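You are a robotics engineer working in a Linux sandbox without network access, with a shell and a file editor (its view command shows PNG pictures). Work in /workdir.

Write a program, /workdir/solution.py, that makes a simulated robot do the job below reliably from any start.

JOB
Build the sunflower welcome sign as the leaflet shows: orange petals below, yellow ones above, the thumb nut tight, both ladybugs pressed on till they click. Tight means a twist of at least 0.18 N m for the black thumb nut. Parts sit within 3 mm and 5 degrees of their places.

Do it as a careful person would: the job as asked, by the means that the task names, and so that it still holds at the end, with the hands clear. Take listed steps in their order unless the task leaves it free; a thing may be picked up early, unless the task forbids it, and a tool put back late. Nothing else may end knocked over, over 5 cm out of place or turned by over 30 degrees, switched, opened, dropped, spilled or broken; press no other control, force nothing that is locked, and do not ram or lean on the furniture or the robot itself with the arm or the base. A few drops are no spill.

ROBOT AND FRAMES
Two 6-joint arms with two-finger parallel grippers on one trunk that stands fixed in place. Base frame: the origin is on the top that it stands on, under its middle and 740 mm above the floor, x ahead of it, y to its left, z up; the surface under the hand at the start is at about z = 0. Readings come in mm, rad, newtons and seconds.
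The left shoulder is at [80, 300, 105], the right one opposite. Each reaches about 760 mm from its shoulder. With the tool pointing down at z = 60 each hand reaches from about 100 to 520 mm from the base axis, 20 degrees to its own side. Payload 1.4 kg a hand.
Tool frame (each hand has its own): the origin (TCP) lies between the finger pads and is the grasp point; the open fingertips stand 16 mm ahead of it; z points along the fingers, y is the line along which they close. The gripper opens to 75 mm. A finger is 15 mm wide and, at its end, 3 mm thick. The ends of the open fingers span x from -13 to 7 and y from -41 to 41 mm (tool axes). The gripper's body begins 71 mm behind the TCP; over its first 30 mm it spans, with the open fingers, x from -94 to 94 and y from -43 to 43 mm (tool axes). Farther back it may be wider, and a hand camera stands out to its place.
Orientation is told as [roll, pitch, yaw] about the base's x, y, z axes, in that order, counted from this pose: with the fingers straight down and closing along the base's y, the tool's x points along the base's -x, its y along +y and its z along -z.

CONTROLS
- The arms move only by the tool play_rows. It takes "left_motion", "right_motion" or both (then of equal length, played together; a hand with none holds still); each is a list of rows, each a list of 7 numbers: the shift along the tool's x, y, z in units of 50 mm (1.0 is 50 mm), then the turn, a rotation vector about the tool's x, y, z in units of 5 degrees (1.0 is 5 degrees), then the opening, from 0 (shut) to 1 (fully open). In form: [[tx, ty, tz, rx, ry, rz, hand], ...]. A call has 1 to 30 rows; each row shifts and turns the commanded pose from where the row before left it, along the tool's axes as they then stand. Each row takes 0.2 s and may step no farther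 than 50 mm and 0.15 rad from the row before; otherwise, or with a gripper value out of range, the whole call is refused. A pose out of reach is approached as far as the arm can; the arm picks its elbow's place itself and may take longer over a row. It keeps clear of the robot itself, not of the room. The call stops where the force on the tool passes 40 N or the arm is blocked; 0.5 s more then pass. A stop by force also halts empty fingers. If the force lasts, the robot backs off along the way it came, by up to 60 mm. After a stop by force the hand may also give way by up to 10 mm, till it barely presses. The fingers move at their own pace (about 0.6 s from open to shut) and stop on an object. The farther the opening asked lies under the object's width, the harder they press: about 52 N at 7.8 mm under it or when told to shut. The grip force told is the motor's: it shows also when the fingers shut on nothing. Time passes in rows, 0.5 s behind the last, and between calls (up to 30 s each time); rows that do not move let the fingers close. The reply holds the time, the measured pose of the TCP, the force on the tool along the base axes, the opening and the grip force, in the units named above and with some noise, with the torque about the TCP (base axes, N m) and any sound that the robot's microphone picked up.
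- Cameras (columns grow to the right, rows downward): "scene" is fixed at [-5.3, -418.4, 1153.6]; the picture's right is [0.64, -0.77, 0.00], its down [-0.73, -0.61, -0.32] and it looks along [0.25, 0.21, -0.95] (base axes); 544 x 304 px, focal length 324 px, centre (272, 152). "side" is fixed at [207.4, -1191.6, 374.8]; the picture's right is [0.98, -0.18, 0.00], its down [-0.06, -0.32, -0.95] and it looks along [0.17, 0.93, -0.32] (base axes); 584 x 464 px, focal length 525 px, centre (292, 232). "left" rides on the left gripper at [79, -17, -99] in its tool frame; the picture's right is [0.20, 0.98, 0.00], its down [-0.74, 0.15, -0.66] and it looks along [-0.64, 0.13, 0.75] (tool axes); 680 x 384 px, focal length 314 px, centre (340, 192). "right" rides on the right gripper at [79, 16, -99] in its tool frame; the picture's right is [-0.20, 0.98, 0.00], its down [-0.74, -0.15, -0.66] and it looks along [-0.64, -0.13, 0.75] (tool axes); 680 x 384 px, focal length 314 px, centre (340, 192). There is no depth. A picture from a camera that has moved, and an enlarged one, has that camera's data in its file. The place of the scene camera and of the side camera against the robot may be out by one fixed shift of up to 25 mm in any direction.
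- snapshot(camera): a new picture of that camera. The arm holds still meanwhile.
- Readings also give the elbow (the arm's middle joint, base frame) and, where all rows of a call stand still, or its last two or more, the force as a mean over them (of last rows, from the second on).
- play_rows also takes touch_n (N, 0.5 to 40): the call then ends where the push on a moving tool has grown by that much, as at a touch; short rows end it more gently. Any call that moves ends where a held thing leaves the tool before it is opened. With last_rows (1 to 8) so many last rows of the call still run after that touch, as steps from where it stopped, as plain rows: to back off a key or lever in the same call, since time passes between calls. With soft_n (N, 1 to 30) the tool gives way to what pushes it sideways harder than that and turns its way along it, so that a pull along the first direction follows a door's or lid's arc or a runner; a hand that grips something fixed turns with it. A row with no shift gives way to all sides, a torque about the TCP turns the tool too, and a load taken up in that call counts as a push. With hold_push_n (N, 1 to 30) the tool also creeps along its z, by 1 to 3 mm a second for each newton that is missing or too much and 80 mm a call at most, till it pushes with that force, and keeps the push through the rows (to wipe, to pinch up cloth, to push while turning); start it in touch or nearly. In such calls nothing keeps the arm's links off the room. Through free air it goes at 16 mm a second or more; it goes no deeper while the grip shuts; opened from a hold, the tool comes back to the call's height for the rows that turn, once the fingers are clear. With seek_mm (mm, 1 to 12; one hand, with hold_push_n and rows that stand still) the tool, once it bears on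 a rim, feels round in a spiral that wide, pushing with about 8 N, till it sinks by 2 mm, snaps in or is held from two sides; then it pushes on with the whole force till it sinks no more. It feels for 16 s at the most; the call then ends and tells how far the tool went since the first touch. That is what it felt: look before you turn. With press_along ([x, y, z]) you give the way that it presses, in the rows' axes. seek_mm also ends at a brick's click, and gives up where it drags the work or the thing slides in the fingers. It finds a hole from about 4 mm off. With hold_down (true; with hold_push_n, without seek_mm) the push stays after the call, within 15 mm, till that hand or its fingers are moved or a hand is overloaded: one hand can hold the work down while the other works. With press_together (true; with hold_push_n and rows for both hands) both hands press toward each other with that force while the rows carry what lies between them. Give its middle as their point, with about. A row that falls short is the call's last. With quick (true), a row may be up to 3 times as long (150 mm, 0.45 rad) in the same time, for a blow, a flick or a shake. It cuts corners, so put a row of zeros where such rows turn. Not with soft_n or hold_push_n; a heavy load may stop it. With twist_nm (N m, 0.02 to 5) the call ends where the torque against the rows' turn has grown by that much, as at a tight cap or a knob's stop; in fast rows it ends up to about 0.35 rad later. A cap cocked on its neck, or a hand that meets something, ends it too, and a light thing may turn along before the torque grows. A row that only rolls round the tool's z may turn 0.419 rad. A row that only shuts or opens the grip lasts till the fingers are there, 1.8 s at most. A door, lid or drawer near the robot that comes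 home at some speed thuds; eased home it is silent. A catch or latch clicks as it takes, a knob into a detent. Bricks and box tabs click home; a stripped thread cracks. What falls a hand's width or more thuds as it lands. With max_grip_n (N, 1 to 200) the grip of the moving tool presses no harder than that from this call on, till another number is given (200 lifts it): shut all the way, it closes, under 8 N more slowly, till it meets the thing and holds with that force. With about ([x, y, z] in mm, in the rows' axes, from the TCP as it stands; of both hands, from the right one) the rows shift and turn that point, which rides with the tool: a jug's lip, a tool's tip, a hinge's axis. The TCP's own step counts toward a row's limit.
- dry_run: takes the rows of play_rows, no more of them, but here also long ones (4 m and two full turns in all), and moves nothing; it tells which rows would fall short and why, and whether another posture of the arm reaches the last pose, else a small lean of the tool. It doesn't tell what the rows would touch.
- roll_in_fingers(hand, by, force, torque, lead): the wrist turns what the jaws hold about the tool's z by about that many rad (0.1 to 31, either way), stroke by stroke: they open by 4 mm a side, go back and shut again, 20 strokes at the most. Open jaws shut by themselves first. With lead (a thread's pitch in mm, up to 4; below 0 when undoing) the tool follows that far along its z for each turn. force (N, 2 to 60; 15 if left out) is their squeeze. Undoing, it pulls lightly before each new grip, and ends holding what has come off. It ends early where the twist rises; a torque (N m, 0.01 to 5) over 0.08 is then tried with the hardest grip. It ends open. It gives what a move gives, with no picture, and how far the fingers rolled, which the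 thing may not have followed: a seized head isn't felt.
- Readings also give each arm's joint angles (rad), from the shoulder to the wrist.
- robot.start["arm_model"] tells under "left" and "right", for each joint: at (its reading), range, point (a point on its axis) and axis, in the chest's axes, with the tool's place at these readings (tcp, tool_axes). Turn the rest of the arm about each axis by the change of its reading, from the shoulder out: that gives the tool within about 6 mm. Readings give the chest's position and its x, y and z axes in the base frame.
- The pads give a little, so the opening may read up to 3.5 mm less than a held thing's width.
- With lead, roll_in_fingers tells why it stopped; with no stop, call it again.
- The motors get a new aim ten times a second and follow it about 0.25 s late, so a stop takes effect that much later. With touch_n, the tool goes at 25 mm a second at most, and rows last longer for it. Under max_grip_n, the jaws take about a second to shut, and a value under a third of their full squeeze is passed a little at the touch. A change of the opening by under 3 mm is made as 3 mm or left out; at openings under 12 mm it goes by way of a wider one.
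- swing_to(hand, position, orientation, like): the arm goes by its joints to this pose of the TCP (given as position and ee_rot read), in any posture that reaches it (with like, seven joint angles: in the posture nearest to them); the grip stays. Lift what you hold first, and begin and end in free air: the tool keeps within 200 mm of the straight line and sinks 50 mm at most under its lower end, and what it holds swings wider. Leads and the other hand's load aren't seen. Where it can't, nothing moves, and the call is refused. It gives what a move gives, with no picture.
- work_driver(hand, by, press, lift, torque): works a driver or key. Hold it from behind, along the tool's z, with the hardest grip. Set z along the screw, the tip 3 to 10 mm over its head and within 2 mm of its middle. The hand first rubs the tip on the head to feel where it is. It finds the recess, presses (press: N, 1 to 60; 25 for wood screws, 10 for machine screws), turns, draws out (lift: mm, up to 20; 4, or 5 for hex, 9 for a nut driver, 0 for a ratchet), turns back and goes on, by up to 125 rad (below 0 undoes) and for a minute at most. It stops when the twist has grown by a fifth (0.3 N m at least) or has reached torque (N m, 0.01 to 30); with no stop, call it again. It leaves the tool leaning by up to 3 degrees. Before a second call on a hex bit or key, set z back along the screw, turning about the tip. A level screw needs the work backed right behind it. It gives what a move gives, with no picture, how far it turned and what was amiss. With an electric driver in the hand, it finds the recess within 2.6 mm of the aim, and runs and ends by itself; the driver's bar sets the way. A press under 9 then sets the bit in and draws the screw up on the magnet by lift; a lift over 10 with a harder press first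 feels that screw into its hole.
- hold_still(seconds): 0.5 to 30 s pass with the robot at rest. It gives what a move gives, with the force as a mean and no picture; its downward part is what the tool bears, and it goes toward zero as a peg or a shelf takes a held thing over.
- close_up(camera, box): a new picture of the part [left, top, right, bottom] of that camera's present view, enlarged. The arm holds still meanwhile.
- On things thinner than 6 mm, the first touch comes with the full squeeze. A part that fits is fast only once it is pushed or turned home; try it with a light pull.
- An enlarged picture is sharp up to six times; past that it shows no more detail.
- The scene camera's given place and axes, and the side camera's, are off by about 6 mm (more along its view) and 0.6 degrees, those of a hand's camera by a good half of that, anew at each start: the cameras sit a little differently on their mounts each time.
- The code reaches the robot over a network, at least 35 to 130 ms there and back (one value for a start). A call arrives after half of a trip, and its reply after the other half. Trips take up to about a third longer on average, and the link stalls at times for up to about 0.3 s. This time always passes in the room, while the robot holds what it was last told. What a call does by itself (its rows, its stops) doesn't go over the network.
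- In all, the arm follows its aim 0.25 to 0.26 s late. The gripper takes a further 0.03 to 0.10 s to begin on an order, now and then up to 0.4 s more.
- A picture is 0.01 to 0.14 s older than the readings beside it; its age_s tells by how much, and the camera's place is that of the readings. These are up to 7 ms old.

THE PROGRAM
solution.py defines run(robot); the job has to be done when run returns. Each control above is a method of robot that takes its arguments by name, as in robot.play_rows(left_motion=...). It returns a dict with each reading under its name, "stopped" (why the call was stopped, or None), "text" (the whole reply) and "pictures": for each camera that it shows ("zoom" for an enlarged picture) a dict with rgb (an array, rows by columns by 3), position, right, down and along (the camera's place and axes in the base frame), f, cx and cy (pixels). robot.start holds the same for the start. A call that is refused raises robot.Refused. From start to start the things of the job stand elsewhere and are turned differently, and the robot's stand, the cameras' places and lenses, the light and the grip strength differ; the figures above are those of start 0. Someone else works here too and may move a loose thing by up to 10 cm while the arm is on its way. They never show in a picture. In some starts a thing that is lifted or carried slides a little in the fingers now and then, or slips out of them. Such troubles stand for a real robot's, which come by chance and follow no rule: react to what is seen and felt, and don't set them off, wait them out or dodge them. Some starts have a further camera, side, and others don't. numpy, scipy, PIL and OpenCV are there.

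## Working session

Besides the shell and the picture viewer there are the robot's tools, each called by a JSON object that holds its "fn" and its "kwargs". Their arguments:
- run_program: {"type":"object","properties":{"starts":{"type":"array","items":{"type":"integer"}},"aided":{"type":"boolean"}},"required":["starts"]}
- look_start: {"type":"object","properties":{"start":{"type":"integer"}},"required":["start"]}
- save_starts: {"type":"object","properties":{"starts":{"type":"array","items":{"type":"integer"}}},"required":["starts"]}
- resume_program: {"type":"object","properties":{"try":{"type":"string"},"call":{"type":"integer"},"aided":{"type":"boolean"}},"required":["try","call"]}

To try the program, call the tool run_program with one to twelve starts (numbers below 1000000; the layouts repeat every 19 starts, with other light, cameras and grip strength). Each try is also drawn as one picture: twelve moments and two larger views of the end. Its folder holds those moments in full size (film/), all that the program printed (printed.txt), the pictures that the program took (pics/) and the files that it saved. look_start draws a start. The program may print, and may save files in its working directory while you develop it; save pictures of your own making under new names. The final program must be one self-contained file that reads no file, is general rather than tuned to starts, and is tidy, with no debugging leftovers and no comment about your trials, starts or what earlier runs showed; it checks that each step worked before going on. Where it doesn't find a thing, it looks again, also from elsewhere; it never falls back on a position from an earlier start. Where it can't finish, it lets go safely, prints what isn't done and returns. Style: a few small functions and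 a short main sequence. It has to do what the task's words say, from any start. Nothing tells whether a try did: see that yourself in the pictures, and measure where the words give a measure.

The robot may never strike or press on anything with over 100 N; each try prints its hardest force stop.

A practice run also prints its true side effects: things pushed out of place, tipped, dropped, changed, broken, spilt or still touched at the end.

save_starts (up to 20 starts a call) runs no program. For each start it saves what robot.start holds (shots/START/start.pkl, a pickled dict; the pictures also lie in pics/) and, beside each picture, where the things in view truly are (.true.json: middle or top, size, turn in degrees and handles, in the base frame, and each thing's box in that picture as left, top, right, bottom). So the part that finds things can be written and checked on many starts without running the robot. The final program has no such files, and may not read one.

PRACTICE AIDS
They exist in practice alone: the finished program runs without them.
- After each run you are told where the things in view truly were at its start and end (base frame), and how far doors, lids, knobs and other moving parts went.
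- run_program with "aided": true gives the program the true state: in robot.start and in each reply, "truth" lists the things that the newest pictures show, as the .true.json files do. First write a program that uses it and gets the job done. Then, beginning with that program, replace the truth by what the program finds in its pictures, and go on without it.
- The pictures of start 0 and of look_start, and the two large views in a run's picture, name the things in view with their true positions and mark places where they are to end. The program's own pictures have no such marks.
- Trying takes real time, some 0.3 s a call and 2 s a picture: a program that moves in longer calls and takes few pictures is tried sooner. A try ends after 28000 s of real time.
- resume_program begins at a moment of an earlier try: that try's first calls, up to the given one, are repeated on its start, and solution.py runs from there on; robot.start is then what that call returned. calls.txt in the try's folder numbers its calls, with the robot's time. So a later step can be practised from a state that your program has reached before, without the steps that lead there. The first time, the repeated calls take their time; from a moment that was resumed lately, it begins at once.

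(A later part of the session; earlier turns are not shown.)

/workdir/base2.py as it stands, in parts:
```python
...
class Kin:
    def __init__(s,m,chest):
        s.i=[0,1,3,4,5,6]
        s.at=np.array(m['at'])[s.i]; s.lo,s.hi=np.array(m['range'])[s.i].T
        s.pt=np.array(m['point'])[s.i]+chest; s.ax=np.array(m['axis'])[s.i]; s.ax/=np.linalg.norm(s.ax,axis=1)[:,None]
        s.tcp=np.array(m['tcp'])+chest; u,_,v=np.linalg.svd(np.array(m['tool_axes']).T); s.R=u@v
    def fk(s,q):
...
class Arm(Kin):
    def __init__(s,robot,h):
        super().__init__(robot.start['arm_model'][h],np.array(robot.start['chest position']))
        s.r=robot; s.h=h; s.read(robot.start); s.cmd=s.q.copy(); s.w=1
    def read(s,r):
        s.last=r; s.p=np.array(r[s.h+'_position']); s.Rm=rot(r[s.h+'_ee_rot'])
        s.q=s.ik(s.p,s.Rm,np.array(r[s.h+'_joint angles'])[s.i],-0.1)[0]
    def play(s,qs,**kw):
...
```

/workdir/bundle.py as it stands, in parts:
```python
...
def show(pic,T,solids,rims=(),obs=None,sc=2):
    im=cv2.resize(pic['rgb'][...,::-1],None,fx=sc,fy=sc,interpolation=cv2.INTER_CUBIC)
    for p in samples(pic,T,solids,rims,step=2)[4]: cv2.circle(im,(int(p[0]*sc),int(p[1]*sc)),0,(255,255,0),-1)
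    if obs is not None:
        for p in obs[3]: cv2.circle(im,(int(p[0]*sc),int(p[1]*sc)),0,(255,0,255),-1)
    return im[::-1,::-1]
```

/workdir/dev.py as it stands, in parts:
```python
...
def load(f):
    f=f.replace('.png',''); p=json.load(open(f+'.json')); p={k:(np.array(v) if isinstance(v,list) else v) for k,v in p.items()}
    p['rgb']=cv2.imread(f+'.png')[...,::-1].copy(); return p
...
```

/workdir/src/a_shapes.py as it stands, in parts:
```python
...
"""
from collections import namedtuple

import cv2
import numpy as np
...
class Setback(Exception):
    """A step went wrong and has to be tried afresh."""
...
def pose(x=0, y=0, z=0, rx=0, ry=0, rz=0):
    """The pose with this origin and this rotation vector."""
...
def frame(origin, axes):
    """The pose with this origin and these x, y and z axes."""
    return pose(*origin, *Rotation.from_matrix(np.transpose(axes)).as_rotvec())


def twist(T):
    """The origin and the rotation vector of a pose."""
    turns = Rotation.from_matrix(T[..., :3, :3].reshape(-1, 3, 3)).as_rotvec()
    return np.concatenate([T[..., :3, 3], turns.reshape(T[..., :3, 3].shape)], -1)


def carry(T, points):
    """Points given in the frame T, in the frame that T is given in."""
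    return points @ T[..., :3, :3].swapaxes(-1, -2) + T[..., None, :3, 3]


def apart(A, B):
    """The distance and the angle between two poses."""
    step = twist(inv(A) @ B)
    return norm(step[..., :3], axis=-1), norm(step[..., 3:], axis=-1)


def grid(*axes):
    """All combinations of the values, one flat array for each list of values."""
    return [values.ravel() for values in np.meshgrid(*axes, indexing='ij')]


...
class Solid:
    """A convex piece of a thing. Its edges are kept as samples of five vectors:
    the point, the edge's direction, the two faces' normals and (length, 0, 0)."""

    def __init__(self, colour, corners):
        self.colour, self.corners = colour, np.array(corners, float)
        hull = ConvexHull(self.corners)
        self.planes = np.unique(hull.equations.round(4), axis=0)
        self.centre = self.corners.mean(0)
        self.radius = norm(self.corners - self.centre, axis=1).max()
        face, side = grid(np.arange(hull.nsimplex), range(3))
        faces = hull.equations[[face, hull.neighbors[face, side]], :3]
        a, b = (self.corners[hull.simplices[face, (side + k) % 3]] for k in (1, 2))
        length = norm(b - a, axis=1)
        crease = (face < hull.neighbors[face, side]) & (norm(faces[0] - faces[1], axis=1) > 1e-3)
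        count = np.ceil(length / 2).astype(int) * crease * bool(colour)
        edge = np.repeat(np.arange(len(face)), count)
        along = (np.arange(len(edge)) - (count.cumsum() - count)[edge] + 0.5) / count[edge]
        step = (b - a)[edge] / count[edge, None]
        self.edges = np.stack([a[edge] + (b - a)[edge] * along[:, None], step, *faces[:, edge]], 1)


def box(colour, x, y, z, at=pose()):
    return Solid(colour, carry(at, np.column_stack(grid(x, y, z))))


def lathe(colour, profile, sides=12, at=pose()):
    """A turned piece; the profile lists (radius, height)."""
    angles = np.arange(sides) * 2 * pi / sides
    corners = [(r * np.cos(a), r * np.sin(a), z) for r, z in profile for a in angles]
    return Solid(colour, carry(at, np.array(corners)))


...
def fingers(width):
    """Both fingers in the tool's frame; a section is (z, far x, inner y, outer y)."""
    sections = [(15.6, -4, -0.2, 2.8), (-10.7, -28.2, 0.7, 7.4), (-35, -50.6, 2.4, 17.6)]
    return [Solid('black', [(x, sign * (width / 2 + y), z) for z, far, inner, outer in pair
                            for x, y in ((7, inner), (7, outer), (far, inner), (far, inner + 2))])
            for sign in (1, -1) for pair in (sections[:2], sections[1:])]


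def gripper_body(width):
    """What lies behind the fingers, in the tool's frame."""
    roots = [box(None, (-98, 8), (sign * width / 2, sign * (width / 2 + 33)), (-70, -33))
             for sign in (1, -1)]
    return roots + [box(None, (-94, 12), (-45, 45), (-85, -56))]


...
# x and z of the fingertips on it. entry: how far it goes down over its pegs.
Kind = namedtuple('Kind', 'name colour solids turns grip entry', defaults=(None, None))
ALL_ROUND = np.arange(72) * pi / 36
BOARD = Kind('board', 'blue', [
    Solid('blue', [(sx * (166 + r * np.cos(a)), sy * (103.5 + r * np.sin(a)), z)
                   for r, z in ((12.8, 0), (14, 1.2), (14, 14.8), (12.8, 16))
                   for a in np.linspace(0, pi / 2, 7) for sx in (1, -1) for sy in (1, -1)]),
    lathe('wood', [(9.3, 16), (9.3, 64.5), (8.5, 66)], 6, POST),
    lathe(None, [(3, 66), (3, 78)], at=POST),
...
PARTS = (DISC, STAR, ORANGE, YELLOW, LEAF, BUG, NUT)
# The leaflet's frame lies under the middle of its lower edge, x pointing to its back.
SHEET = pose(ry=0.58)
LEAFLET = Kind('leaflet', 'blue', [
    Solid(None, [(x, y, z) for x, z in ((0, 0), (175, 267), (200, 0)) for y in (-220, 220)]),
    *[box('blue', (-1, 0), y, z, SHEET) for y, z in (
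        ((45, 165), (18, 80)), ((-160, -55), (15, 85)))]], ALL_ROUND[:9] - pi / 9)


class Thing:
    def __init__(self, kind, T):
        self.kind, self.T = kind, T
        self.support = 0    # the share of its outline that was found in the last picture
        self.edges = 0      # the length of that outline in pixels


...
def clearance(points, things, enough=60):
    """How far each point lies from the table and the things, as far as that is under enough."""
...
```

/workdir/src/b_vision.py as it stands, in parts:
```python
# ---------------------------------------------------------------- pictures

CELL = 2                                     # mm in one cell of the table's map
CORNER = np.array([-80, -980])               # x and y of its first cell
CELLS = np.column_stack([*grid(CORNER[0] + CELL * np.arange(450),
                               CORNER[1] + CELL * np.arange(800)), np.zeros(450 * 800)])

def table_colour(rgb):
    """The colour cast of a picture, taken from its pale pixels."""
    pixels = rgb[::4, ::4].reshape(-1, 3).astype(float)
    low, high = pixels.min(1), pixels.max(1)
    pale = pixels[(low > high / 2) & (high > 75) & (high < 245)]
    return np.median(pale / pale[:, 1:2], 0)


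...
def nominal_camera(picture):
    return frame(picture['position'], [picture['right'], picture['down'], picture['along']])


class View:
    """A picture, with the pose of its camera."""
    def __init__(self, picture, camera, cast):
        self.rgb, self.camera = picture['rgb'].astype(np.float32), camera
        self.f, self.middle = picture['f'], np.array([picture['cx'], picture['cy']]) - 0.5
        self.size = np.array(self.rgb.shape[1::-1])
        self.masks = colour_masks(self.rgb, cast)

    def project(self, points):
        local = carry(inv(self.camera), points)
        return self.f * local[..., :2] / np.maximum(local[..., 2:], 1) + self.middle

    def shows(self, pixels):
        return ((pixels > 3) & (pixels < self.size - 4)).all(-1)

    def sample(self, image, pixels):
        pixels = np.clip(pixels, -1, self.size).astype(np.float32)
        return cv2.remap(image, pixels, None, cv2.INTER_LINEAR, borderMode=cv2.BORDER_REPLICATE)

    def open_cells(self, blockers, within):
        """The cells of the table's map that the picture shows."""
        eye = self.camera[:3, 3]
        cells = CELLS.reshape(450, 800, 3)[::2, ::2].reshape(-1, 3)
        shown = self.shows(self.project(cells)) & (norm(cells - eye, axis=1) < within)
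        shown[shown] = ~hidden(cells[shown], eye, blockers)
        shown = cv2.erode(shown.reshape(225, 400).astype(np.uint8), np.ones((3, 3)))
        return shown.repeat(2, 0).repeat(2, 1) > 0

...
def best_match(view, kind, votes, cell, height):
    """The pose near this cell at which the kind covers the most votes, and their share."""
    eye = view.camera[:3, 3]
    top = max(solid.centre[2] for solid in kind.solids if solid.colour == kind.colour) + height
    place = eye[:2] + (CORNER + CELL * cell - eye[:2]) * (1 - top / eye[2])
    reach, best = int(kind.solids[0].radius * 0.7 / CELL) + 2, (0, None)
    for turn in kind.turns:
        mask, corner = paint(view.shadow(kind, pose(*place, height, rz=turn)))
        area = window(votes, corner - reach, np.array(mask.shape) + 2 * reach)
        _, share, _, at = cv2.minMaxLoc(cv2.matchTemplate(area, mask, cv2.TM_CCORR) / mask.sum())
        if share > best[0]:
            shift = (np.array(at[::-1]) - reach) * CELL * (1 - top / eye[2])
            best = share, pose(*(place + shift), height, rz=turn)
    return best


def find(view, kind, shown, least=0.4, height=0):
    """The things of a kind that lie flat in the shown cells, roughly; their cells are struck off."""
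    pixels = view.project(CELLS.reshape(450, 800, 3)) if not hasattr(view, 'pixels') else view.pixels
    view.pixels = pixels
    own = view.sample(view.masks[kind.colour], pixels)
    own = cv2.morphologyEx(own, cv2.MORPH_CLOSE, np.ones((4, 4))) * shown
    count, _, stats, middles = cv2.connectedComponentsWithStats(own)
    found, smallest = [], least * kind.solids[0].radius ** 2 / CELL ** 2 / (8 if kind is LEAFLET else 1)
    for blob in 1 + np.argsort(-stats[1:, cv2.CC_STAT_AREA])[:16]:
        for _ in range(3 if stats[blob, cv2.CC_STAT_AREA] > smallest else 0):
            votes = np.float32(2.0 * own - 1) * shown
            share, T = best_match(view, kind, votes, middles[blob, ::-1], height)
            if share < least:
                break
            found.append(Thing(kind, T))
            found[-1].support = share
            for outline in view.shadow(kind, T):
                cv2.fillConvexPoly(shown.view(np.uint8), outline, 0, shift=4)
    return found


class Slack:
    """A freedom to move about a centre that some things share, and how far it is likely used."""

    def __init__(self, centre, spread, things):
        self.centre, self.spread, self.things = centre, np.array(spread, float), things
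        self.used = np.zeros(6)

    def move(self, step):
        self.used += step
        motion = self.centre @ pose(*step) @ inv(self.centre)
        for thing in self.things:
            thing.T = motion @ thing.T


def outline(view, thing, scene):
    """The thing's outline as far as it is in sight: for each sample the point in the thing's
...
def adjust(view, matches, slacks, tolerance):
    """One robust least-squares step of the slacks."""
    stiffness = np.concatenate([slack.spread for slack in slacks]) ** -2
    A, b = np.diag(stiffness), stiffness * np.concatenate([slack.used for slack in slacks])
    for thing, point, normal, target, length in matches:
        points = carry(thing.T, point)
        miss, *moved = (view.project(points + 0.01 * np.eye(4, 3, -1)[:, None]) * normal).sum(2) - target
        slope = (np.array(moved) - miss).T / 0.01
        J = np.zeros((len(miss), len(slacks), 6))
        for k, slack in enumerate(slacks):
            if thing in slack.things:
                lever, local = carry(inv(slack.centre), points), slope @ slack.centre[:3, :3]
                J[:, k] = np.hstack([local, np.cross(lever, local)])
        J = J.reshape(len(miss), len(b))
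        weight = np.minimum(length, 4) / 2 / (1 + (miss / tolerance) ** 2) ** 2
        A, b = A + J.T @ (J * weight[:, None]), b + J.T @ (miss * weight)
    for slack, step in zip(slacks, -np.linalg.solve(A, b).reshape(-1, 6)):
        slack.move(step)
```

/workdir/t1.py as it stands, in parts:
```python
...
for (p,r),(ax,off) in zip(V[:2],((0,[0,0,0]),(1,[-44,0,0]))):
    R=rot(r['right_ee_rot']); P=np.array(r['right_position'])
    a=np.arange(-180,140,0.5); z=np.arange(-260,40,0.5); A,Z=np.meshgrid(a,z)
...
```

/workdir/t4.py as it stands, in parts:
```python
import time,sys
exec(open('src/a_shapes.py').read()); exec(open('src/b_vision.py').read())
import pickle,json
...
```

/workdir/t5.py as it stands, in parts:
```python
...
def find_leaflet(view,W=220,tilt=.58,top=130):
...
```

View /workdir/tmp/a.png

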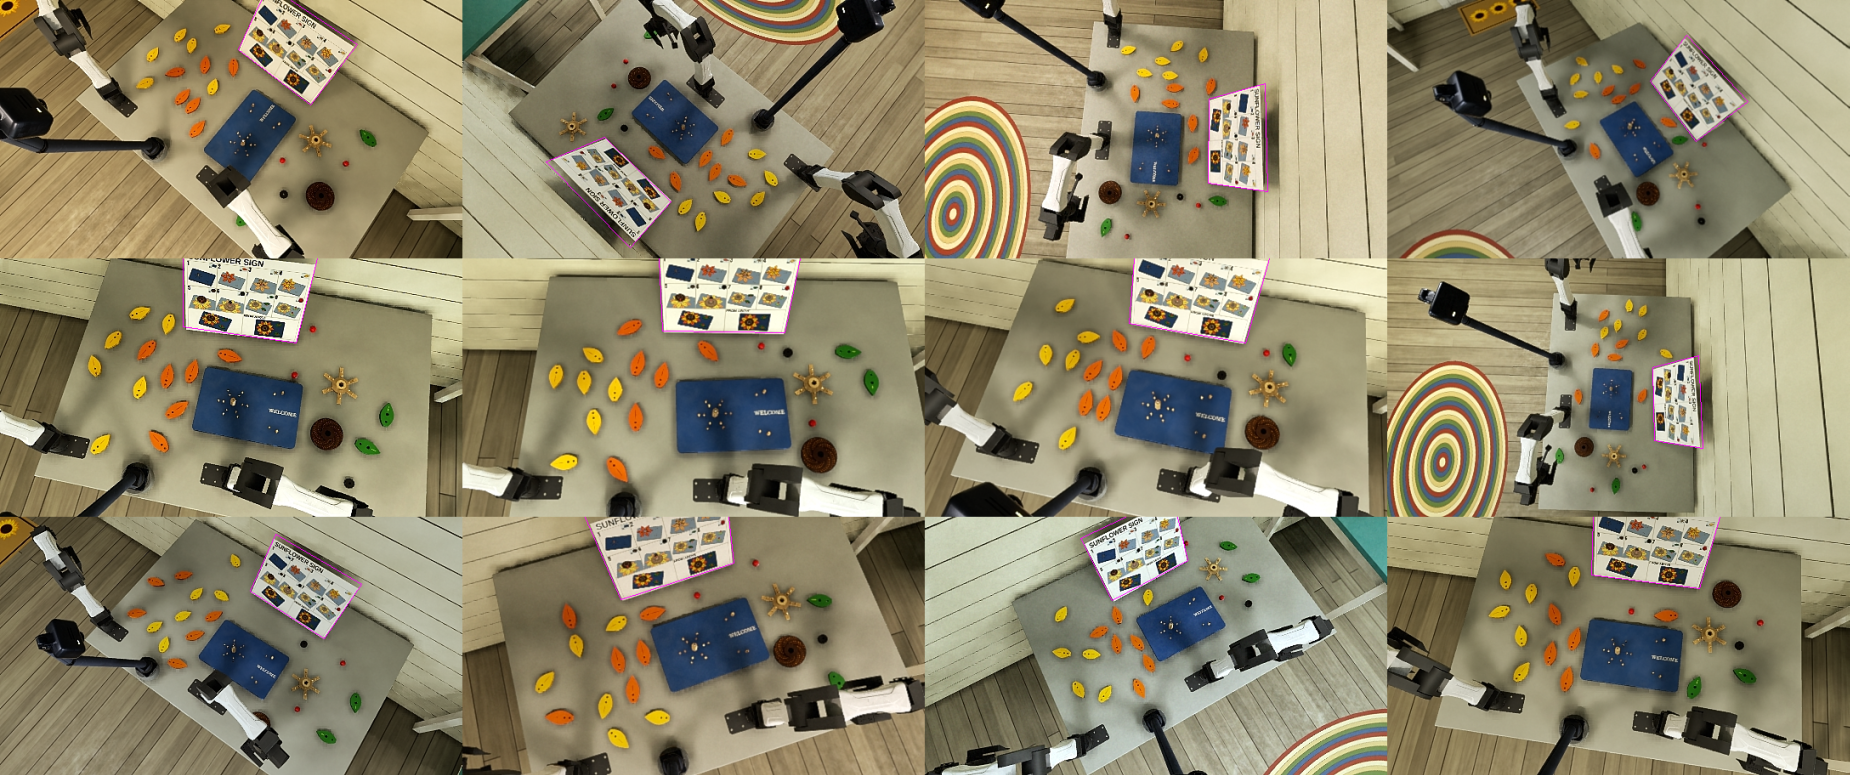

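```bash
cd /workdir; python - <<'E'
import pickle,re
S=pickle.load(open('shots/3/start.pkl','rb')); print(S['arm_model']['right']); print([k for k in S]); print(S['pictures']['right'].keys(), S['right_position'],S['right_ee_rot'],S['pictures']['right']['along'])
a=open('src/a_shapes.py').read()
i=a.index("# The leaflet's frame"); j=a.index("class Thing")
a=a[:i]+'''# The leaflet's frame lies under the middle of its lower edge, x pointing to its back.
SHEET = pose(ry=0.58)
LEAFLET = Kind('leaflet', None, [
    Solid(None, [(x, y, z) for x, z in ((0, 0), (170, 260), (200, 0)) for y in (-215, 215)]),
    box(None, (190, 300), (-900, 900), (0, 600))], None)
TRUNK = Kind('trunk', None, [
    lathe(None, [(50, 0), (45, 130)]), lathe(None, [(25, 100), (25, 500)], at=pose(ry=-0.3)),
    *[piece for y in (300, -300) for piece in (
        box(None, (22, 98), (y - 102, y + 102), (0, 6)), lathe(None, [(50, 0), (50, 110)], at=pose(60, y)))]],
    None)


'''+a[j:]
a=a.replace("Kind = namedtuple('Kind', 'name colour solids turns grip entry', defaults=(None, None))","Kind = namedtuple('Kind', 'name colour solids turns grip entry', defaults=(None, None, None))")
a=a.replace("from collections import namedtuple\n","from collections import namedtuple\nfrom functools import cached_property\n")
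a=a.replace('''    """A convex piece of a thing. Its edges are kept as samples of five vectors:
    the point, the edge's direction, the two faces' normals and (length, 0, 0)."""''','''    """A convex piece of a thing. Its edges are kept as samples of four vectors each:
    the point, the step to the next sample and the normals of the two faces."""''')
open('src/a_shapes.py','w').write(a)
b=open('src/b_vision.py').read()
b=b.replace('''    pixels = view.project(CELLS.reshape(450, 800, 3)) if not hasattr(view, 'pixels') else view.pixels
    view.pixels = pixels
    own = view.sample(view.masks[kind.colour], pixels)
''','''    own = view.sample(view.masks[kind.colour], view.cell_pixels)
''').replace(" / (8 if kind is LEAFLET else 1)","")
b=b.replace('''    def shows(self, pixels):''','''    @cached_property
    def cell_pixels(self):
        return self.project(CELLS)

    def shows(self, pixels):''')
b=b.replace('''CELLS = np.column_stack([*grid(CORNER[0] + CELL * np.arange(450),
                               CORNER[1] + CELL * np.arange(800)), np.zeros(450 * 800)])''','''CELLS = np.dstack([*(CORNER[:, None, None] + CELL * np.indices((450, 800))), np.zeros((450, 800))])''')
b=b.replace("CELLS.reshape(450, 800, 3)[::2, ::2]","CELLS[::2, ::2]")
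b=b.replace("self.camera","self.T").replace("view.camera","view.T")
b=b.replace('''            if thing in slack.things:
                lever, local = carry(inv(slack.centre), points), slope @ slack.centre[:3, :3]
                J[:, k] = np.hstack([local, np.cross(lever, local)])''','''            sense = (thing in slack.things) - (view in slack.things)
            if sense:
                lever, local = carry(inv(slack.centre), points), slope @ slack.centre[:3, :3]
                J[:, k] = sense * np.hstack([local, np.cross(lever, local)])''')
b=b.replace('''class Slack:''','''def find_leaflet(view):
    """The pose at which the leaflet's lower rim is brightest against its surroundings, or None."""
    along, up = np.linspace(-205, 205, 15), np.linspace(15, 130, 7)
    light = np.log(view.rgb.min(2) + 20)
    x, y, turn = grid(np.arange(420, 800, 5), np.arange(-550, 250, 7), np.arange(-0.3, 0.31, 0.03))
    poses = pose(x, y, rz=turn)

    def rim(inset):
        points = [(0, y, inset) for y in along] + [(0, s * (215 - inset), z) for s in (1, -1) for z in up]
        pixels = view.project(carry(poses @ SHEET, np.array(points)))
        pixels = np.clip(pixels.round().astype(int), 0, view.size - 1)
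        return light[pixels[..., 1], pixels[..., 0]]

    contrast = np.clip(rim(7) - rim(-7), -0.3, 0.3).mean(1)
    return poses[contrast.argmax()] if contrast.max() > 0.15 else None


class Slack:''')
open('src/b_vision.py','w').write(b)
E
cat > src/c_arm.py <<'E'
# ---------------------------------------------------------------- the arms

DOWN = pose(ry=pi)                                          # the tool, fingers down
ROW = np.array([50] * 3 + [pi / 36] * 3)                    # the units of a row
FRICTION = np.array([10, 22, -20, 17, 17, -16]) / 1000      # how far each joint may stick
FADE = np.linspace(1.4, 0.6, 8)                             # a shake that dies away


class Arm:
    """One arm. Postures are joint readings; calibration turns them into true poses."""

    def __init__(self, robot, side):
        self.robot, self.side = robot, side
        model = {key: np.array(value) for key, value in robot.start['arm_model'][side].items()}
        chest = frame(robot.start['chest position'], robot.start['chest axes'])
        self.moving = np.ptp(model['range'], axis=1) > 0.1
        self.rest, self.limits = model['at'][self.moving], model['range'][self.moving].T
        self.pivots = carry(chest, model['point'][self.moving])
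        axes = model['axis'][self.moving] @ chest[:3, :3].T
        self.axes = axes / norm(axes, axis=1)[:, None]
        self.screws = np.zeros((6, 4, 4))
        self.screws[:, :3, :3] = np.cross(np.eye(3), self.axes[:, None])
        self.screws[:, :3, 3] = np.cross(self.pivots, self.axes)
        self.home = chest @ frame(model['tcp'], model['tool_axes'])
        self.offset, self.sag = np.zeros(6), np.zeros(6)    # true - read, read - commanded
        self.error = pose()                                 # what the last picture showed amiss
        self.opening, self.held, self.grip = 75, None, None  # grip: the held part in the tool's frame
        self.read(robot.start)
        picture = robot.start['pictures'][side]
        self.eye = inv(self.flange(self.q)) @ nominal_camera(picture)   # the camera on the flange
        self.hand = inv(self.eye)                                       # the tool before the camera
        self.last_view = View(picture, self.camera(self.q), table_colour(picture['rgb']))
        self.cast = table_colour(picture['rgb'])
        self.command = self.q
        self.anchor()

    def links(self, q):
        turns = (q - self.rest)[..., None, None]
        joints = np.eye(4) + np.sin(turns) * self.screws + (1 - np.cos(turns)) * (self.screws @ self.screws)
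        for k in range(1, 6):
            joints[..., k, :, :] = joints[..., k - 1, :, :] @ joints[..., k, :, :]
        return joints

    def flange(self, q):
        """The tool's pose as the robot reads it."""
        return self.links(q)[..., 5, :, :] @ self.home

    def camera(self, q):
        return self.error @ self.flange(q + self.offset) @ self.eye

    def tool(self, q):
        return self.camera(q) @ self.hand

    def joints_for(self, T, seed, margin):
        """The joint angles that bring the flange nearest to T, and whether they get it there."""
        q, (low, high) = seed + np.zeros(T.shape[:-2] + (6,)), self.limits + [[margin], [-margin]]
        for _ in range(25):
            links = self.links(q)
            now, turned = links[..., 5, :, :] @ self.home, links[..., :3, :3]
            axes = (turned @ self.axes[..., None])[..., 0]
            levers = now[..., None, :3, 3] - (turned @ self.pivots[..., None])[..., 0] - links[..., :3, 3]
            J = np.concatenate([np.cross(axes, levers), 200 * axes], -1)
            swing = np.cross(now[..., :3, :3], T[..., :3, :3], axis=-2).sum(-1)
            miss = np.concatenate([(T - now)[..., :3, 3], 100 * swing], -1)
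            if np.abs(miss).max() < 0.01:
                break
            step = np.linalg.solve(J @ J.swapaxes(-1, -2) + 50 * np.eye(6), J @ miss[..., None])[..., 0]
            q = np.clip(q + step / np.maximum(1, 2 * np.abs(step).max(-1, keepdims=True)), low, high)
        return q, (norm(miss, axis=-1) < 0.5) & (np.abs((T - now)[..., :3, :3]).max((-1, -2)) < 0.1)

    def solve(self, T, seed=None, margin=0.07):
        """The posture that puts the tool at T, and whether there is one."""
        if seed is None:
            x, y = np.moveaxis(T[..., :2, 3] - self.pivots[0, :2], -1, 0)
            seed = self.rest + np.arctan2(y, x)[..., None] * np.eye(6)[0] * self.axes[0, 2]
        q, ok = self.joints_for(inv(self.error) @ T @ inv(self.eye @ self.hand), seed + self.offset, -0.1)
        q = q - self.offset
        return q, ok & ((q > self.limits[0] + margin) & (q < self.limits[1] - margin)).all(-1)

    def read(self, reply):
        turn = Rotation.from_euler('xyz', reply[self.side + '_ee_rot']).as_rotvec()
        seed = np.array(reply[self.side + '_joint angles'])[self.moving]
        self.q = self.joints_for(pose(*reply[self.side + '_position'], *turn) @ DOWN, seed, -0.1)[0]
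        self.width, self.reply = reply[self.side + '_width'], reply
        if self.held:
            self.held.T = self.tool(self.q) @ self.grip

    def anchor(self):
        """Commands the posture that the arm is in, so that later rows start from a known pose."""
        self.command = np.clip(self.q, self.limits[0] + 0.02, self.limits[1] - 0.02)
        T = self.flange(self.command)
        turn = Rotation.from_matrix((T @ DOWN)[:3, :3]).as_euler('xyz')
        try:
            self.read(self.robot.swing_to(hand=self.side, position=T[:3, 3].tolist(), orientation=turn.tolist(),
                                          like=self.reply[self.side + '_joint angles']))
        except self.robot.Refused:
            pass

    def rows(self, path):
        poses = self.flange(np.vstack([self.command, path]))
        steps = twist(inv(poses[:-1]) @ poses[1:]) / ROW
        return {self.side + '_motion': [[*row, self.opening / 75] for row in steps.tolist()]}

    def allowed(self, path):
        """Whether the robot would follow the path without meeting itself."""
        sparse = path[np.unique(np.linspace(0, len(path) - 1, 12).round().astype(int))]
        return 'short' not in self.robot.dry_run(**self.rows(sparse))['text']

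    def play(self, path):
        for first in range(0, len(path), 30):
            self.read(self.robot.play_rows(**self.rows(path[first:first + 30])))
            self.command = path[first:first + 30][-1]
            if self.reply['stopped'] or 'out of reach' in self.reply['text']:
                reason = self.reply['stopped'] or 'the arm fell short'
                self.anchor()
                raise Setback(reason)

    def line(self, start, end):
        """Postures from start to end, a row apart."""
        probes = self.flange(np.linspace(start, end, 11))
        shift, turn = apart(probes[:-1], probes[1:])
        return np.linspace(start, end, int(10 * max(shift.max() / 35, turn.max() / 0.12)) + 2)[1:]

    def straight(self, T, steps):
        """Postures along the straight way of the tool to T."""
        start = self.tool(self.command + self.sag)
        way = start @ pose(*np.linspace(0, twist(inv(start) @ T), steps + 1)[1:].T)
        path, ok = self.solve(way, self.q, margin=0.03)
        if not ok.all():
            raise Setback('the way is out of reach')
        return path

    def shaken(self, path, strength):
        """The commands for a path, with a shake that keeps the joints from sticking."""
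        shake = FRICTION * (strength * (-1) ** np.arange(len(path)))[:, None]
        return np.vstack([np.repeat(path + shake, 2, 0), path[-1:]]) - self.sag

    def settle(self, path):
        """Follows a path in free air and comes to rest right at its end."""
        strength = np.r_[np.full(len(path) - 1, 1.1), FADE]
        self.play(self.shaken(np.vstack([path[:-1], path[[-1] * len(FADE)]]), strength))
        self.sag = np.clip(self.q - self.command, -0.02, 0.02)

    def set_opening(self, opening):
        self.opening = min(opening, 75)
        self.play(np.array([self.command] * 3))

    def view(self):
        self.error = pose()
        picture = self.robot.snapshot(camera=self.side)['pictures'][self.side]
        self.last_view = View(picture, self.camera(self.q), self.cast)
        return self.last_view

    def gripper(self):
        return Thing(Kind('gripper', 'black', fingers(self.width) + gripper_body(self.width)), self.tool(self.q))

    def spheres(self, q, opening, load=True):
        """Centres and radii of spheres that cover the hand, its camera, the wrist and the load."""
        z, across, face, side = grid([15.6, 12, 8, 3, -3, -11, -22, -35], np.linspace(0, 1, 5), (0, 1), (1, -1))
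        far, thick = (np.interp(z, [-35, -10.7, 15.6], row) for row in ([-51, -28, -4], [18, 7.4, 2.8]))
        tips = np.c_[7 + (far - 7) * across, side * (opening / 2 + face * thick * (1 - 0.7 * across)), z, 0 * z]
        x, y = grid([-88, -60, -30, 0], np.array([-1, -0.5, 0, 0.5, 1]) * (opening / 2 + 22))
        body = np.c_[x, y, np.where(np.abs(y) > opening / 2, -52, -68), np.full(len(x), 18)]
        balls = np.vstack([tips, body, (88, self.eye[1, 3], -112, 27), (40, 8, -116, 18), (-44, 0, -120, 40)])
        if self.held and load:
            corners = np.vstack([solid.corners for solid in self.held.kind.solids])
            corners = carry(self.grip, corners[corners[:, 2] < 0.1])
            corners = np.vstack([corners, (corners + corners.mean(0)) / 2])
            balls = np.vstack([balls, np.c_[corners, np.zeros(len(corners))]])
        wrist = carry(self.links(q + self.offset)[..., 4, :, :] @ self.home, np.array([[-112, 0, -163]]))
        return np.concatenate([carry(self.tool(q), balls[:, :3]), wrist], -2), np.r_[balls[:, 3], 52]


E
```

```text
{'at': [0.00803, 0.45239, 0.0, 1.28596, 1.42436, 1.5591, 0.01623], 'range': [[-2.58309, 3.01942], [-1.53589, 2.05949], [0.0, 0.0], [0.03491, 3.05433], [-1.53589, 1.53589], [0.03491, 3.10669], [-2.05949, 2.05949]], 'point': [[60.0, -300.0, -40.9], [80.0, -299.8, 0.0], [80.0, -299.8, 0.0], [195.4, -298.9, 237.5], [447.0, -296.8, 255.8], [484.9, -296.6, 180.9], [444.7, -296.5, 146.5]], 'axis': [[0.0, 0.0, 1.0], [-0.0081, 1.0, 0.0], [0.0, 0.0, 0.0], [-0.0081, 1.0, 0.0], [-0.0081, 1.0, 0.0], [-0.9997, -0.0081, 0.0212], [-0.0213, 0.0115, -0.9997]], 'slides': [False, False, False, False, False, False, False], 'tcp': [397.9, -294.6, 16.5], 'tool_axes': [[-0.9997, 0.0082, 0.0214], [0.0084, 0.9999, 0.0113], [-0.0213, 0.0115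, -0.9997]]}
['stopped', 'text', 'time', 'left_position', 'left_ee_rot', 'left_force', 'left_ft_torque', 'left_width', 'left_grasp_force', 'left_joint angles', 'left_elbow', 'right_position', 'right_ee_rot', 'right_force', 'right_ft_torque', 'right_width', 'right_grasp_force', 'right_joint angles', 'right_elbow', 'chest position', 'chest axes', 'pictures', 'arm_model']
dict_keys(['position', 'right', 'down', 'along', 'f', 'cx', 'cy', 'age_s', 'rgb']) [398.0, -294.6, 121.6] [0.012, 0.021, -0.009] [ 0.6249 -0.1303 -0.7697]
```

```bash
cd /workdir; python - <<'E'
c=open('src/c_arm.py').read()
c=c.replace('''        picture = self.robot.snapshot(camera=self.side)['pictures'][self.side]
        self.last_view = View(picture, self.camera(self.q), self.cast)
        return self.last_view
''','''        self.read(self.robot.snapshot(camera=self.side))
        return View(self.reply['pictures'][self.side], self.camera(self.q), self.cast)
''').replace("        self.last_view = View(picture, self.camera(self.q), table_colour(picture['rgb']))\n","")
c=c.replace('''        self.cast = table_colour(picture['rgb'])
''','''        self.cast = table_colour(picture['rgb'])
        self.lookouts = self.high_postures()
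        self.sight = View(picture, inv(self.hand), self.cast)           # the camera in the tool's frame
''')
c=c.replace('''    def read(self, reply):''','''    def high_postures(self):
        """Many postures from which the camera overlooks some of the table."""
        low, high = (-2.2, 210, 70, -0.5, -0.25, -1.8), (2.2, 520, 170, 0.3, 0.25, 1.8)
        bearing, radius, z, pitch, lean, roll = np.random.default_rng(0).uniform(low, high, (3000, 6)).T
        base = pose(*self.pivots[0, :2], rz=bearing)
        q, ok = self.solve(base @ pose(radius, 0, z, lean, pitch) @ pose(rz=roll) @ DOWN, margin=0.12)
        return q[ok & (self.camera(q)[:, 2, 3] > 170)]

    def sees(self, q, points):
        """Whether the camera would have each point in near and open sight from each posture."""
        local = carry(inv(self.tool(q)), points)
        pixels = self.sight.project(local)
        clear = (pixels[..., 1] < 150) | (np.abs(pixels[..., 0] - 340) > 265)
        between = (np.abs(local[..., 1] - self.eye[1, 3]) < 0.16 * (local[..., 2] + 99)) & (pixels[..., 1] < 300)
        return self.sight.shows(pixels) & (clear | between) & (norm(local, axis=-1) < 400)

    def read(self, reply):''')
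open('src/c_arm.py','w').write(c)
E
cat > src/d_bench.py <<'E'
# ---------------------------------------------------------------- what is on the table

FLAT = (12, 12, 0.1, 0.002, 0.002, 0.25)            # spreads: a loose part on the table,
SEATED = (0.3, 0.3, 0.15, 0.003, 0.003, 0.015)      # a part on its pegs,
RESTING = (2, 2, 0.05, 0.0003, 0.0003, 0.01)        # the board since the last picture,
CALIBRATED = (1.5, 1.5, 1.5, 0.005, 0.005, 0.005)   # a hand against its readings
SPOTS = CELLS[5::10, 5::10].reshape(-1, 3)


def round_if_so(kind, spread):
    """The spread without the turn that a round part does not show."""
    return (*spread[:5], spread[5] if len(kind.turns) > 1 else 1e-5)


class Bench:
    """The two arms and what is known of the things around them."""

    def __init__(self, robot):
        self.robot = robot
        self.arms = [Arm(robot, 'right'), Arm(robot, 'left')]
        self.fixed = [Thing(TRUNK, pose())]
        self.board, self.placed, self.loose = None, [], []
        self.unseen = np.ones(len(SPOTS))           # how much each spot is worth a look

    def sign(self):
        return [self.board] + self.placed if self.board else []

    def room(self, arm, q, opening, without=(), load=True):
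        """How far the hand stays from everything in these postures."""
        things = [t for t in self.fixed + self.sign() + self.loose if t not in without]
        centres, radii = arm.spheres(q, opening, load)
        return (clearance(centres, things) - radii).min(-1)

    def route(self, arm, goal):
        """A free path to the posture, no higher than it has to be; None if there is none."""
        ends = np.array([arm.command, goal])
        least = min(self.room(arm, ends, arm.width).min(), 12)
        for rise in (0, 0.06, 0.12, 0.2, 0.3, 0.45):
            up, over = ends - rise * np.eye(6)[1]
            legs = [arm.line(arm.command, up), arm.line(up, over), arm.line(over, goal)]
            way = np.linspace(up, over, 3 * len(legs[1]))
            if (self.room(arm, way, arm.width).min() >= (12 if rise else least)
                    and self.room(arm, np.vstack(legs), arm.width).min() > least - 3):
                return np.vstack([np.vstack([leg, leg[-1:]]) for leg in legs] if rise else legs[1])

    def go(self, arm, goal, then=None):
        """Moves the arm to a posture, unless that or the one to follow cannot be reached."""
        for other in self.arms:
            if other is not arm:
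                self.park(other)
        path = self.route(arm, goal - arm.sag)
        if path is None or not arm.allowed(path if then is None else np.vstack([path, then])):
            return False
        arm.play(np.vstack([path, path[-1:]]))
        return True

    def park(self, arm):
        """Swings the arm out to its own side."""
        bearing = np.sign(arm.pivots[0, 1]) * 1.1
        goal = arm.solve(pose(*arm.pivots[0, :2], rz=bearing) @ pose(270, 0, 135) @ DOWN)[0]
        if np.abs(arm.command - goal).max() > 0.1:
            path = self.route(arm, goal)
            if path is None:
                raise Setback(f'the {arm.side} arm has no free way')
            arm.play(path)

    def overlook(self, arm, points, worth=1):
        """Moves the camera to where it sees the most of the points."""
        arm.set_opening(75)
        gain = (arm.sees(arm.lookouts, points) * worth).sum(1)
        gain = gain * (1 - 0.05 * np.abs(arm.lookouts - arm.q).max(1))
        for q in arm.lookouts[np.argsort(-gain)[:40]]:
            if self.room(arm, q, 75) > 20 and self.go(arm, q):
                return
        raise Setback('no place to look from')

    def look(self, arm, reaches=(10, 5, 3, 2), checking=None):
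        """Takes a picture and corrects the poses of the hand and of all things that it shows."""
        view = arm.view()
        nominal, gripper = view.T, arm.gripper()
        held = [arm.held] if arm.held else []
        blockers = [gripper] + self.fixed
        shown = view.open_cells(blockers + self.sign() + held, 560)
        found = [thing for kind in PARTS for thing in find(view, kind, shown.copy())]
        slacks = [Slack(gripper.T, CALIBRATED, [view, gripper] + held), Slack(self.board.T, RESTING, self.sign())]
        for things, spread in ((found, FLAT), (self.placed, SEATED), (held, (3, 1, 1.5, 0.02, 0.05, 0.05))):
            slacks += [Slack(t.T, round_if_so(t.kind, (3, 3, 4, 0.1, 0.1, 0.1) if t is checking else spread), [t])
                       for t in things]
        fit(view, self.sign() + held + found, blockers, slacks, reaches)
        arm.error = view.T @ inv(nominal)
        if held:
            arm.grip = inv(gripper.T) @ arm.held.T
        self.remember([t for t in found if t.support > 0.6], shown)
        return view

    def remember(self, found, shown):
        """Replaces the loose things in the shown cells by those found there."""
        def outdated(thing):
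            corners = carry(thing.T, thing.kind.solids[0].corners)
            cells = np.clip((corners[:, :2] - CORNER) // CELL, 0, np.array(shown.shape) - 1).astype(int)
            return shown[tuple(cells.T)].mean() > 0.8 or any(apart(thing.T, t.T)[0] < 22 for t in found)

        self.loose = [thing for thing in self.loose if not outdated(thing)] + found
        self.unseen[cv2.erode(shown.view(np.uint8), np.ones((15, 15)))[5::10, 5::10].ravel() > 0] = 0

    def survey(self):
        """Finds the board and the leaflet, roughly, in the scene camera's picture."""
        for _ in range(3):
            picture = self.robot.snapshot(camera='scene')['pictures']['scene']
            view = View(picture, nominal_camera(picture), table_colour(picture['rgb']))
            boards, leaflet = find(view, BOARD, view.open_cells([], 3000)), find_leaflet(view)
            if boards and leaflet is not None:
                self.board, self.fixed = boards[0], [Thing(TRUNK, pose()), Thing(LEAFLET, leaflet)]
                return
        raise Setback('the board or the leaflet is not in sight')

    def sight_board(self, arm, either_way):
        """Measures the board and the fingers in a camera that is not calibrated yet;
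        gives both poses in the camera's frame, or None."""
        view, gripper, tries = arm.view(), arm.gripper(), []
        fit(view, [gripper], [], [Slack(gripper.T, (3, 3, 3, 0.003, 0.003, 0.003), [gripper])], (14, 8, 4, 2))
        for turn in (0, pi)[:1 + either_way]:
            board = Thing(BOARD, self.board.T @ pose(rz=turn))
            slack = Slack(board.T, (20, 20, 10, 0.05, 0.05, 0.08), [board])
            fit(view, [board], [gripper] + self.fixed, [slack], (40, 25, 12, 6, 3, 2))
            tries.append(board)
        board = max(tries, key=lambda t: t.support)
        if board.support > 0.7:
            return arm, arm.q, inv(view.T) @ board.T, inv(view.T) @ gripper.T, gripper.support

    def calibrate(self):
        """Finds the joints' offsets and the cameras' seats from views of the board."""
        sightings, rough = [], self.board.T
        marks = np.vstack([BOARD.solids[0].corners[::8]] + [solid.centre for solid in BOARD.solids[1:]])
        nominal = [arm.eye for arm in self.arms]
        for arm in self.arms:
            seen = arm.sees(arm.lookouts, carry(self.board.T, marks)).mean(1)
            safe = self.room(arm, arm.lookouts, 75) > 30
            choices = arm.lookouts[safe][np.argsort(-seen[safe])[:70]]
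            novelty, count = 9 - 0.01 * np.arange(len(choices)), 0
            while count < 6 and novelty.max() > 0:
                q = choices[novelty.argmax()]
                novelty = np.minimum(novelty, norm((choices - q) * [0.3, 1, 1, 1, 2, 0.4], axis=1))
                sighting = self.go(arm, q) and self.sight_board(arm, either_way=not sightings)
                if sighting:
                    sightings.append(sighting)
                    misses, count = self.explain(sightings, nominal), count + 1
            if count < 4 or np.median(misses) > 2:
                raise Setback(f'the {arm.side} camera does not get the board measured')
            hands = [twist(inv(arm.hand) @ s[3]) for s in sightings if s[0] is arm and s[4] > 0.4]
            arm.hand = arm.hand @ pose(*np.median(hands, 0))
        x, y, _ = self.board.T[:3, 3] - rough[:3, 3]
        self.fixed[1].T = pose(x, y) @ self.fixed[1].T

    def explain(self, sightings, nominal):
        """Sets the calibration and the board's pose that fit the sightings best; gives their misses."""
        arm, q, board = sightings[0][:3]
        x, y, _, _, _, turn = twist(arm.camera(q) @ board)
        spread = np.tile([0.025] * 6 + [3] * 3 + [0.005] * 3, 2)

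        def misses(values):
            self.board.T = pose(x + values[24], y + values[25], rz=turn + values[26])
            for arm, eye, own in zip(self.arms, nominal, (values[:24] * spread).reshape(2, 12)):
                arm.offset, arm.eye, arm.error = own[:6], eye @ pose(*own[6:]), pose()
            seen = np.array([arm.camera(q) @ board for arm, q, board, _, _ in sightings])
            return np.r_[values[:24], (twist(inv(self.board.T) @ seen) / ([0.6] * 3 + [0.002] * 3)).ravel()]

        return np.abs(misses(least_squares(misses, np.zeros(27), loss='soft_l1', x_scale='jac').x)[24:])


E
cat > src/dbg.py <<'E'
# ---- development only
import time, pickle
np.set_printoptions(precision=2, suppress=True, linewidth=200)
_n = [0]
def draw(view, things, scene, name):
    im = view.rgb[..., ::-1].astype(np.uint8).copy()
    for t in things:
        o = outline(view, t, scene)
        for p in o[1]: cv2.circle(im, tuple(int(x) for x in p + .5), 0, (255, 255, 0) if t.support > .6 else (255, 0, 255), -1)
    cv2.imwrite(name, im[::-1, ::-1])
def tw(T): return (twist(T) * [1, 1, 1, 57.3, 57.3, 57.3]).round(1)
_fit = fit
def fit(view, things, blockers, slacks, reaches):
    t0 = time.process_time(); _fit(view, things, blockers, slacks, reaches); _n[0] += 1
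    draw(view, things, things + blockers, f'f{_n[0]:03d}.jpg')
    print(f'   fit{_n[0]} {time.process_time()-t0:.1f}s', (slacks[0].used * [1, 1, 1, 57.3, 57.3, 57.3]).round(1), ' '.join(f'{t.kind.name[:2]}{t.support:.2f}/{t.edges:.0f}' for t in things if t.edges))
E
cat > src/e_test.py <<'E'
def run(robot):
    bench = Bench(robot)
    for arm in bench.arms: bench.park(arm)
    bench.survey(); print(tw(bench.board.T), tw(bench.fixed[1].T))
    nom = [a.eye for a in bench.arms]
    _e = Bench.explain
    def ex(s, *a):
        m = _e(s, *a); print('  explain', np.median(m).round(2), m.max().round(1), tw(s.board.T)); return m
    Bench.explain = ex
    bench.calibrate()
    for a, n in zip(bench.arms, nom): print(a.side, a.offset * 1000, tw(inv(n) @ a.eye), tw(a.eye @ a.hand), len(a.lookouts))
    for arm in bench.arms[::-1]:
        for k in range(7):
            if (arm.sees(arm.lookouts, SPOTS) * bench.unseen).sum(1).max() < 25: break
            bench.overlook(arm, SPOTS, bench.unseen); bench.look(arm)
    print([sum(t.kind is k for t in bench.loose) for k in PARTS])
    for t in bench.loose: print(t.kind.name, tw(t.T), round(t.support, 2))
    pickle.dump(dict(board=bench.board.T, leaflet=bench.fixed[1].T, loose=[(t.kind.name, t.T) for t in bench.loose], arms=[(a.offset, a.eye, a.hand) for a in bench.arms]), open('map.pkl', 'wb'))
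    cv2.imwrite('unseen.png', cv2.resize(np.uint8(255 * bench.unseen.reshape(45, 80)), None, fx=6, fy=6, interpolation=0)[::-1, ::-1])
E
cat src/a_shapes.py src/b_vision.py src/c_arm.py src/d_bench.py src/dbg.py src/e_test.py > solution.py
cat > fake.py <<'E'
"""Offline stand-in for the robot, to catch plain errors: ideal kinematics, canned pictures."""
import pickle, numpy as np
class Robot:
    class Refused(Exception): pass
    def __init__(s,i):
        s.start=pickle.load(open(f'shots/{i}/start.pkl','rb')); s.i=i
    def swing_to(s,**k): return s.start
    def dry_run(s,**k): return {'text':'every row is in reach'}
    def play_rows(s,**k): return s.start
    def snapshot(s,camera):
        if camera=='scene': return {'pictures':{'scene':pickle.load(open(f'runs/015_start{s.i}/views.pkl','rb'))[0][-1][1]}}
        return s.start
E
mkdir -p tmp/w; time python -c "
import fake,os,solution,pickle
r=fake.Robot(5); b=solution.Bench(r); b.survey(); os.chdir('tmp/w')
for a in b.arms: b.park(a)
a=b.arms[0]
print(len(a.lookouts))
print(b.sight_board(a,True))
b.look(a); b.overlook(a,solution.SPOTS,b.unseen)
b.calibrate()
" 2>&1 | tail -30
```

```text
Traceback (most recent call last):
  File "<string>", line 8, in <module>
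    b.look(a); b.overlook(a,solution.SPOTS,b.unseen)
               ~~~~~~~~~~^^^^^^^^^^^^^^^^^^^^^^^^^^^
  File "/workdir/solution.py", line 725, in overlook
    raise Setback('no place to look from')
solution.Setback: no place to look from
1402
   fit1 0.0s [-0.5 -0.8 -5.3  0.1 -0.  -0. ] gr0.74/742
   fit2 0.1s [ 1.9 12.9  3.4  0.5 -0.4 -0.6] bo0.83/825
   fit3 0.1s [  3.8 -15.4   4.9   0.5   2.7   0.8] bo0.84/826
(<solution.Arm object at 0x7f204545ee40>, array([0.01, 0.45, 1.29, 1.42, 1.56, 0.02]), array([[  -0.95,    0.31,   -0.04,  -57.5 ],
       [   0.21,    0.73,    0.65, -149.83],
       [   0.23,    0.61,   -0.76,  157.96],
       [   0.  ,    0.  ,    0.  ,    1.  ]]), array([[ -0.2 ,   0.98,  -0.  ,  -0.88],
       [ -0.74,  -0.15,  -0.66,  -0.42],
       [ -0.64,  -0.13,   0.76, 124.1 ],
       [  0.  ,   0.  ,   0.  ,   1.  ]]), np.float64(0.7446052710323626))
   fit4 0.0s [ 0.7  0.2 -0.3  0.   0.   0.1] bo0.13/1098 or0.96/134 or0.49/188 th0.81/77
real	0m3.704s
user	0m3.297s
sys	0m0.923s
```

```bash
cd /workdir; wc -l src/*.py; python -c "
import fake,os,solution as S,numpy as np
r=fake.Robot(5); b=S.Bench(r); b.survey(); os.chdir('tmp/w')
for a in b.arms: b.park(a)
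a=b.arms[0]
print(b.room(a,a.command,75),b.room(a,a.lookouts[:20],75))
c,rad=a.spheres(a.command,75); print(S.clearance(c,b.fixed).min(),c[-4:])
print(b.route(a,a.lookouts[0]))
" 2>&1 | tail -30
```

```text
  227 src/a_shapes.py
  234 src/b_vision.py
  189 src/c_arm.py
  170 src/d_bench.py
   16 src/dbg.py
   19 src/e_test.py
  855 total
8.0 [  8.     8.     8.     8.     1.84   8.   -28.03   8.     8.     8.   -31.69   8.   -15.17  -9.21 -16.25   8.     8.     8.     8.     8.  ]
60.0 [[ 157.07 -454.76  247.  ]
 [ 171.36 -501.35  251.  ]
 [ 202.33 -579.84  255.  ]
 [ 232.16 -640.94  298.  ]]
[[-0.99  0.14  1.63  1.36  1.56 -0.01]
 [-0.89  0.12  1.65  1.35  1.55 -0.02]
 [-0.78  0.1   1.67  1.34  1.54 -0.03]
 [-0.67  0.07  1.69  1.32  1.53 -0.04]
 [-0.57  0.05  1.7   1.31  1.53 -0.05]
 [-0.46  0.03  1.72  1.3   1.52 -0.06]
 [-0.36  0.01  1.74  1.29  1.51 -0.07]
 [-0.25 -0.01  1.76  1.28  1.5  -0.08]
 [-0.14 -0.03  1.78  1.27  1.49 -0.09]
 [-0.04 -0.05  1.79  1.26  1.48 -0.1 ]
 [ 0.07 -0.08  1.81  1.25  1.47 -0.11]
 [ 0.18 -0.1   1.83  1.24  1.46 -0.12]
 [ 0.28 -0.12  1.85  1.23  1.45 -0.13]
 [ 0.39 -0.14  1.87  1.22  1.44 -0.13]
 [ 0.5  -0.16  1.88  1.2   1.43 -0.14]
 [ 0.6  -0.18  1.9   1.19  1.42 -0.15]
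 [ 0.71 -0.2   1.92  1.18  1.42 -0.16]
 [ 0.81 -0.22  1.94  1.17  1.41 -0.17]
 [ 0.92 -0.25  1.96  1.16  1.4  -0.18]
 [ 1.03 -0.27  1.98  1.15  1.39 -0.19]
 [ 1.13 -0.29  1.99  1.14  1.38 -0.2 ]
 [ 1.24 -0.31  2.01  1.13  1.37 -0.21]
 [ 1.35 -0.33  2.03  1.12  1.36 -0.22]
 [ 1.45 -0.35  2.05  1.11  1.35 -0.23]]
```

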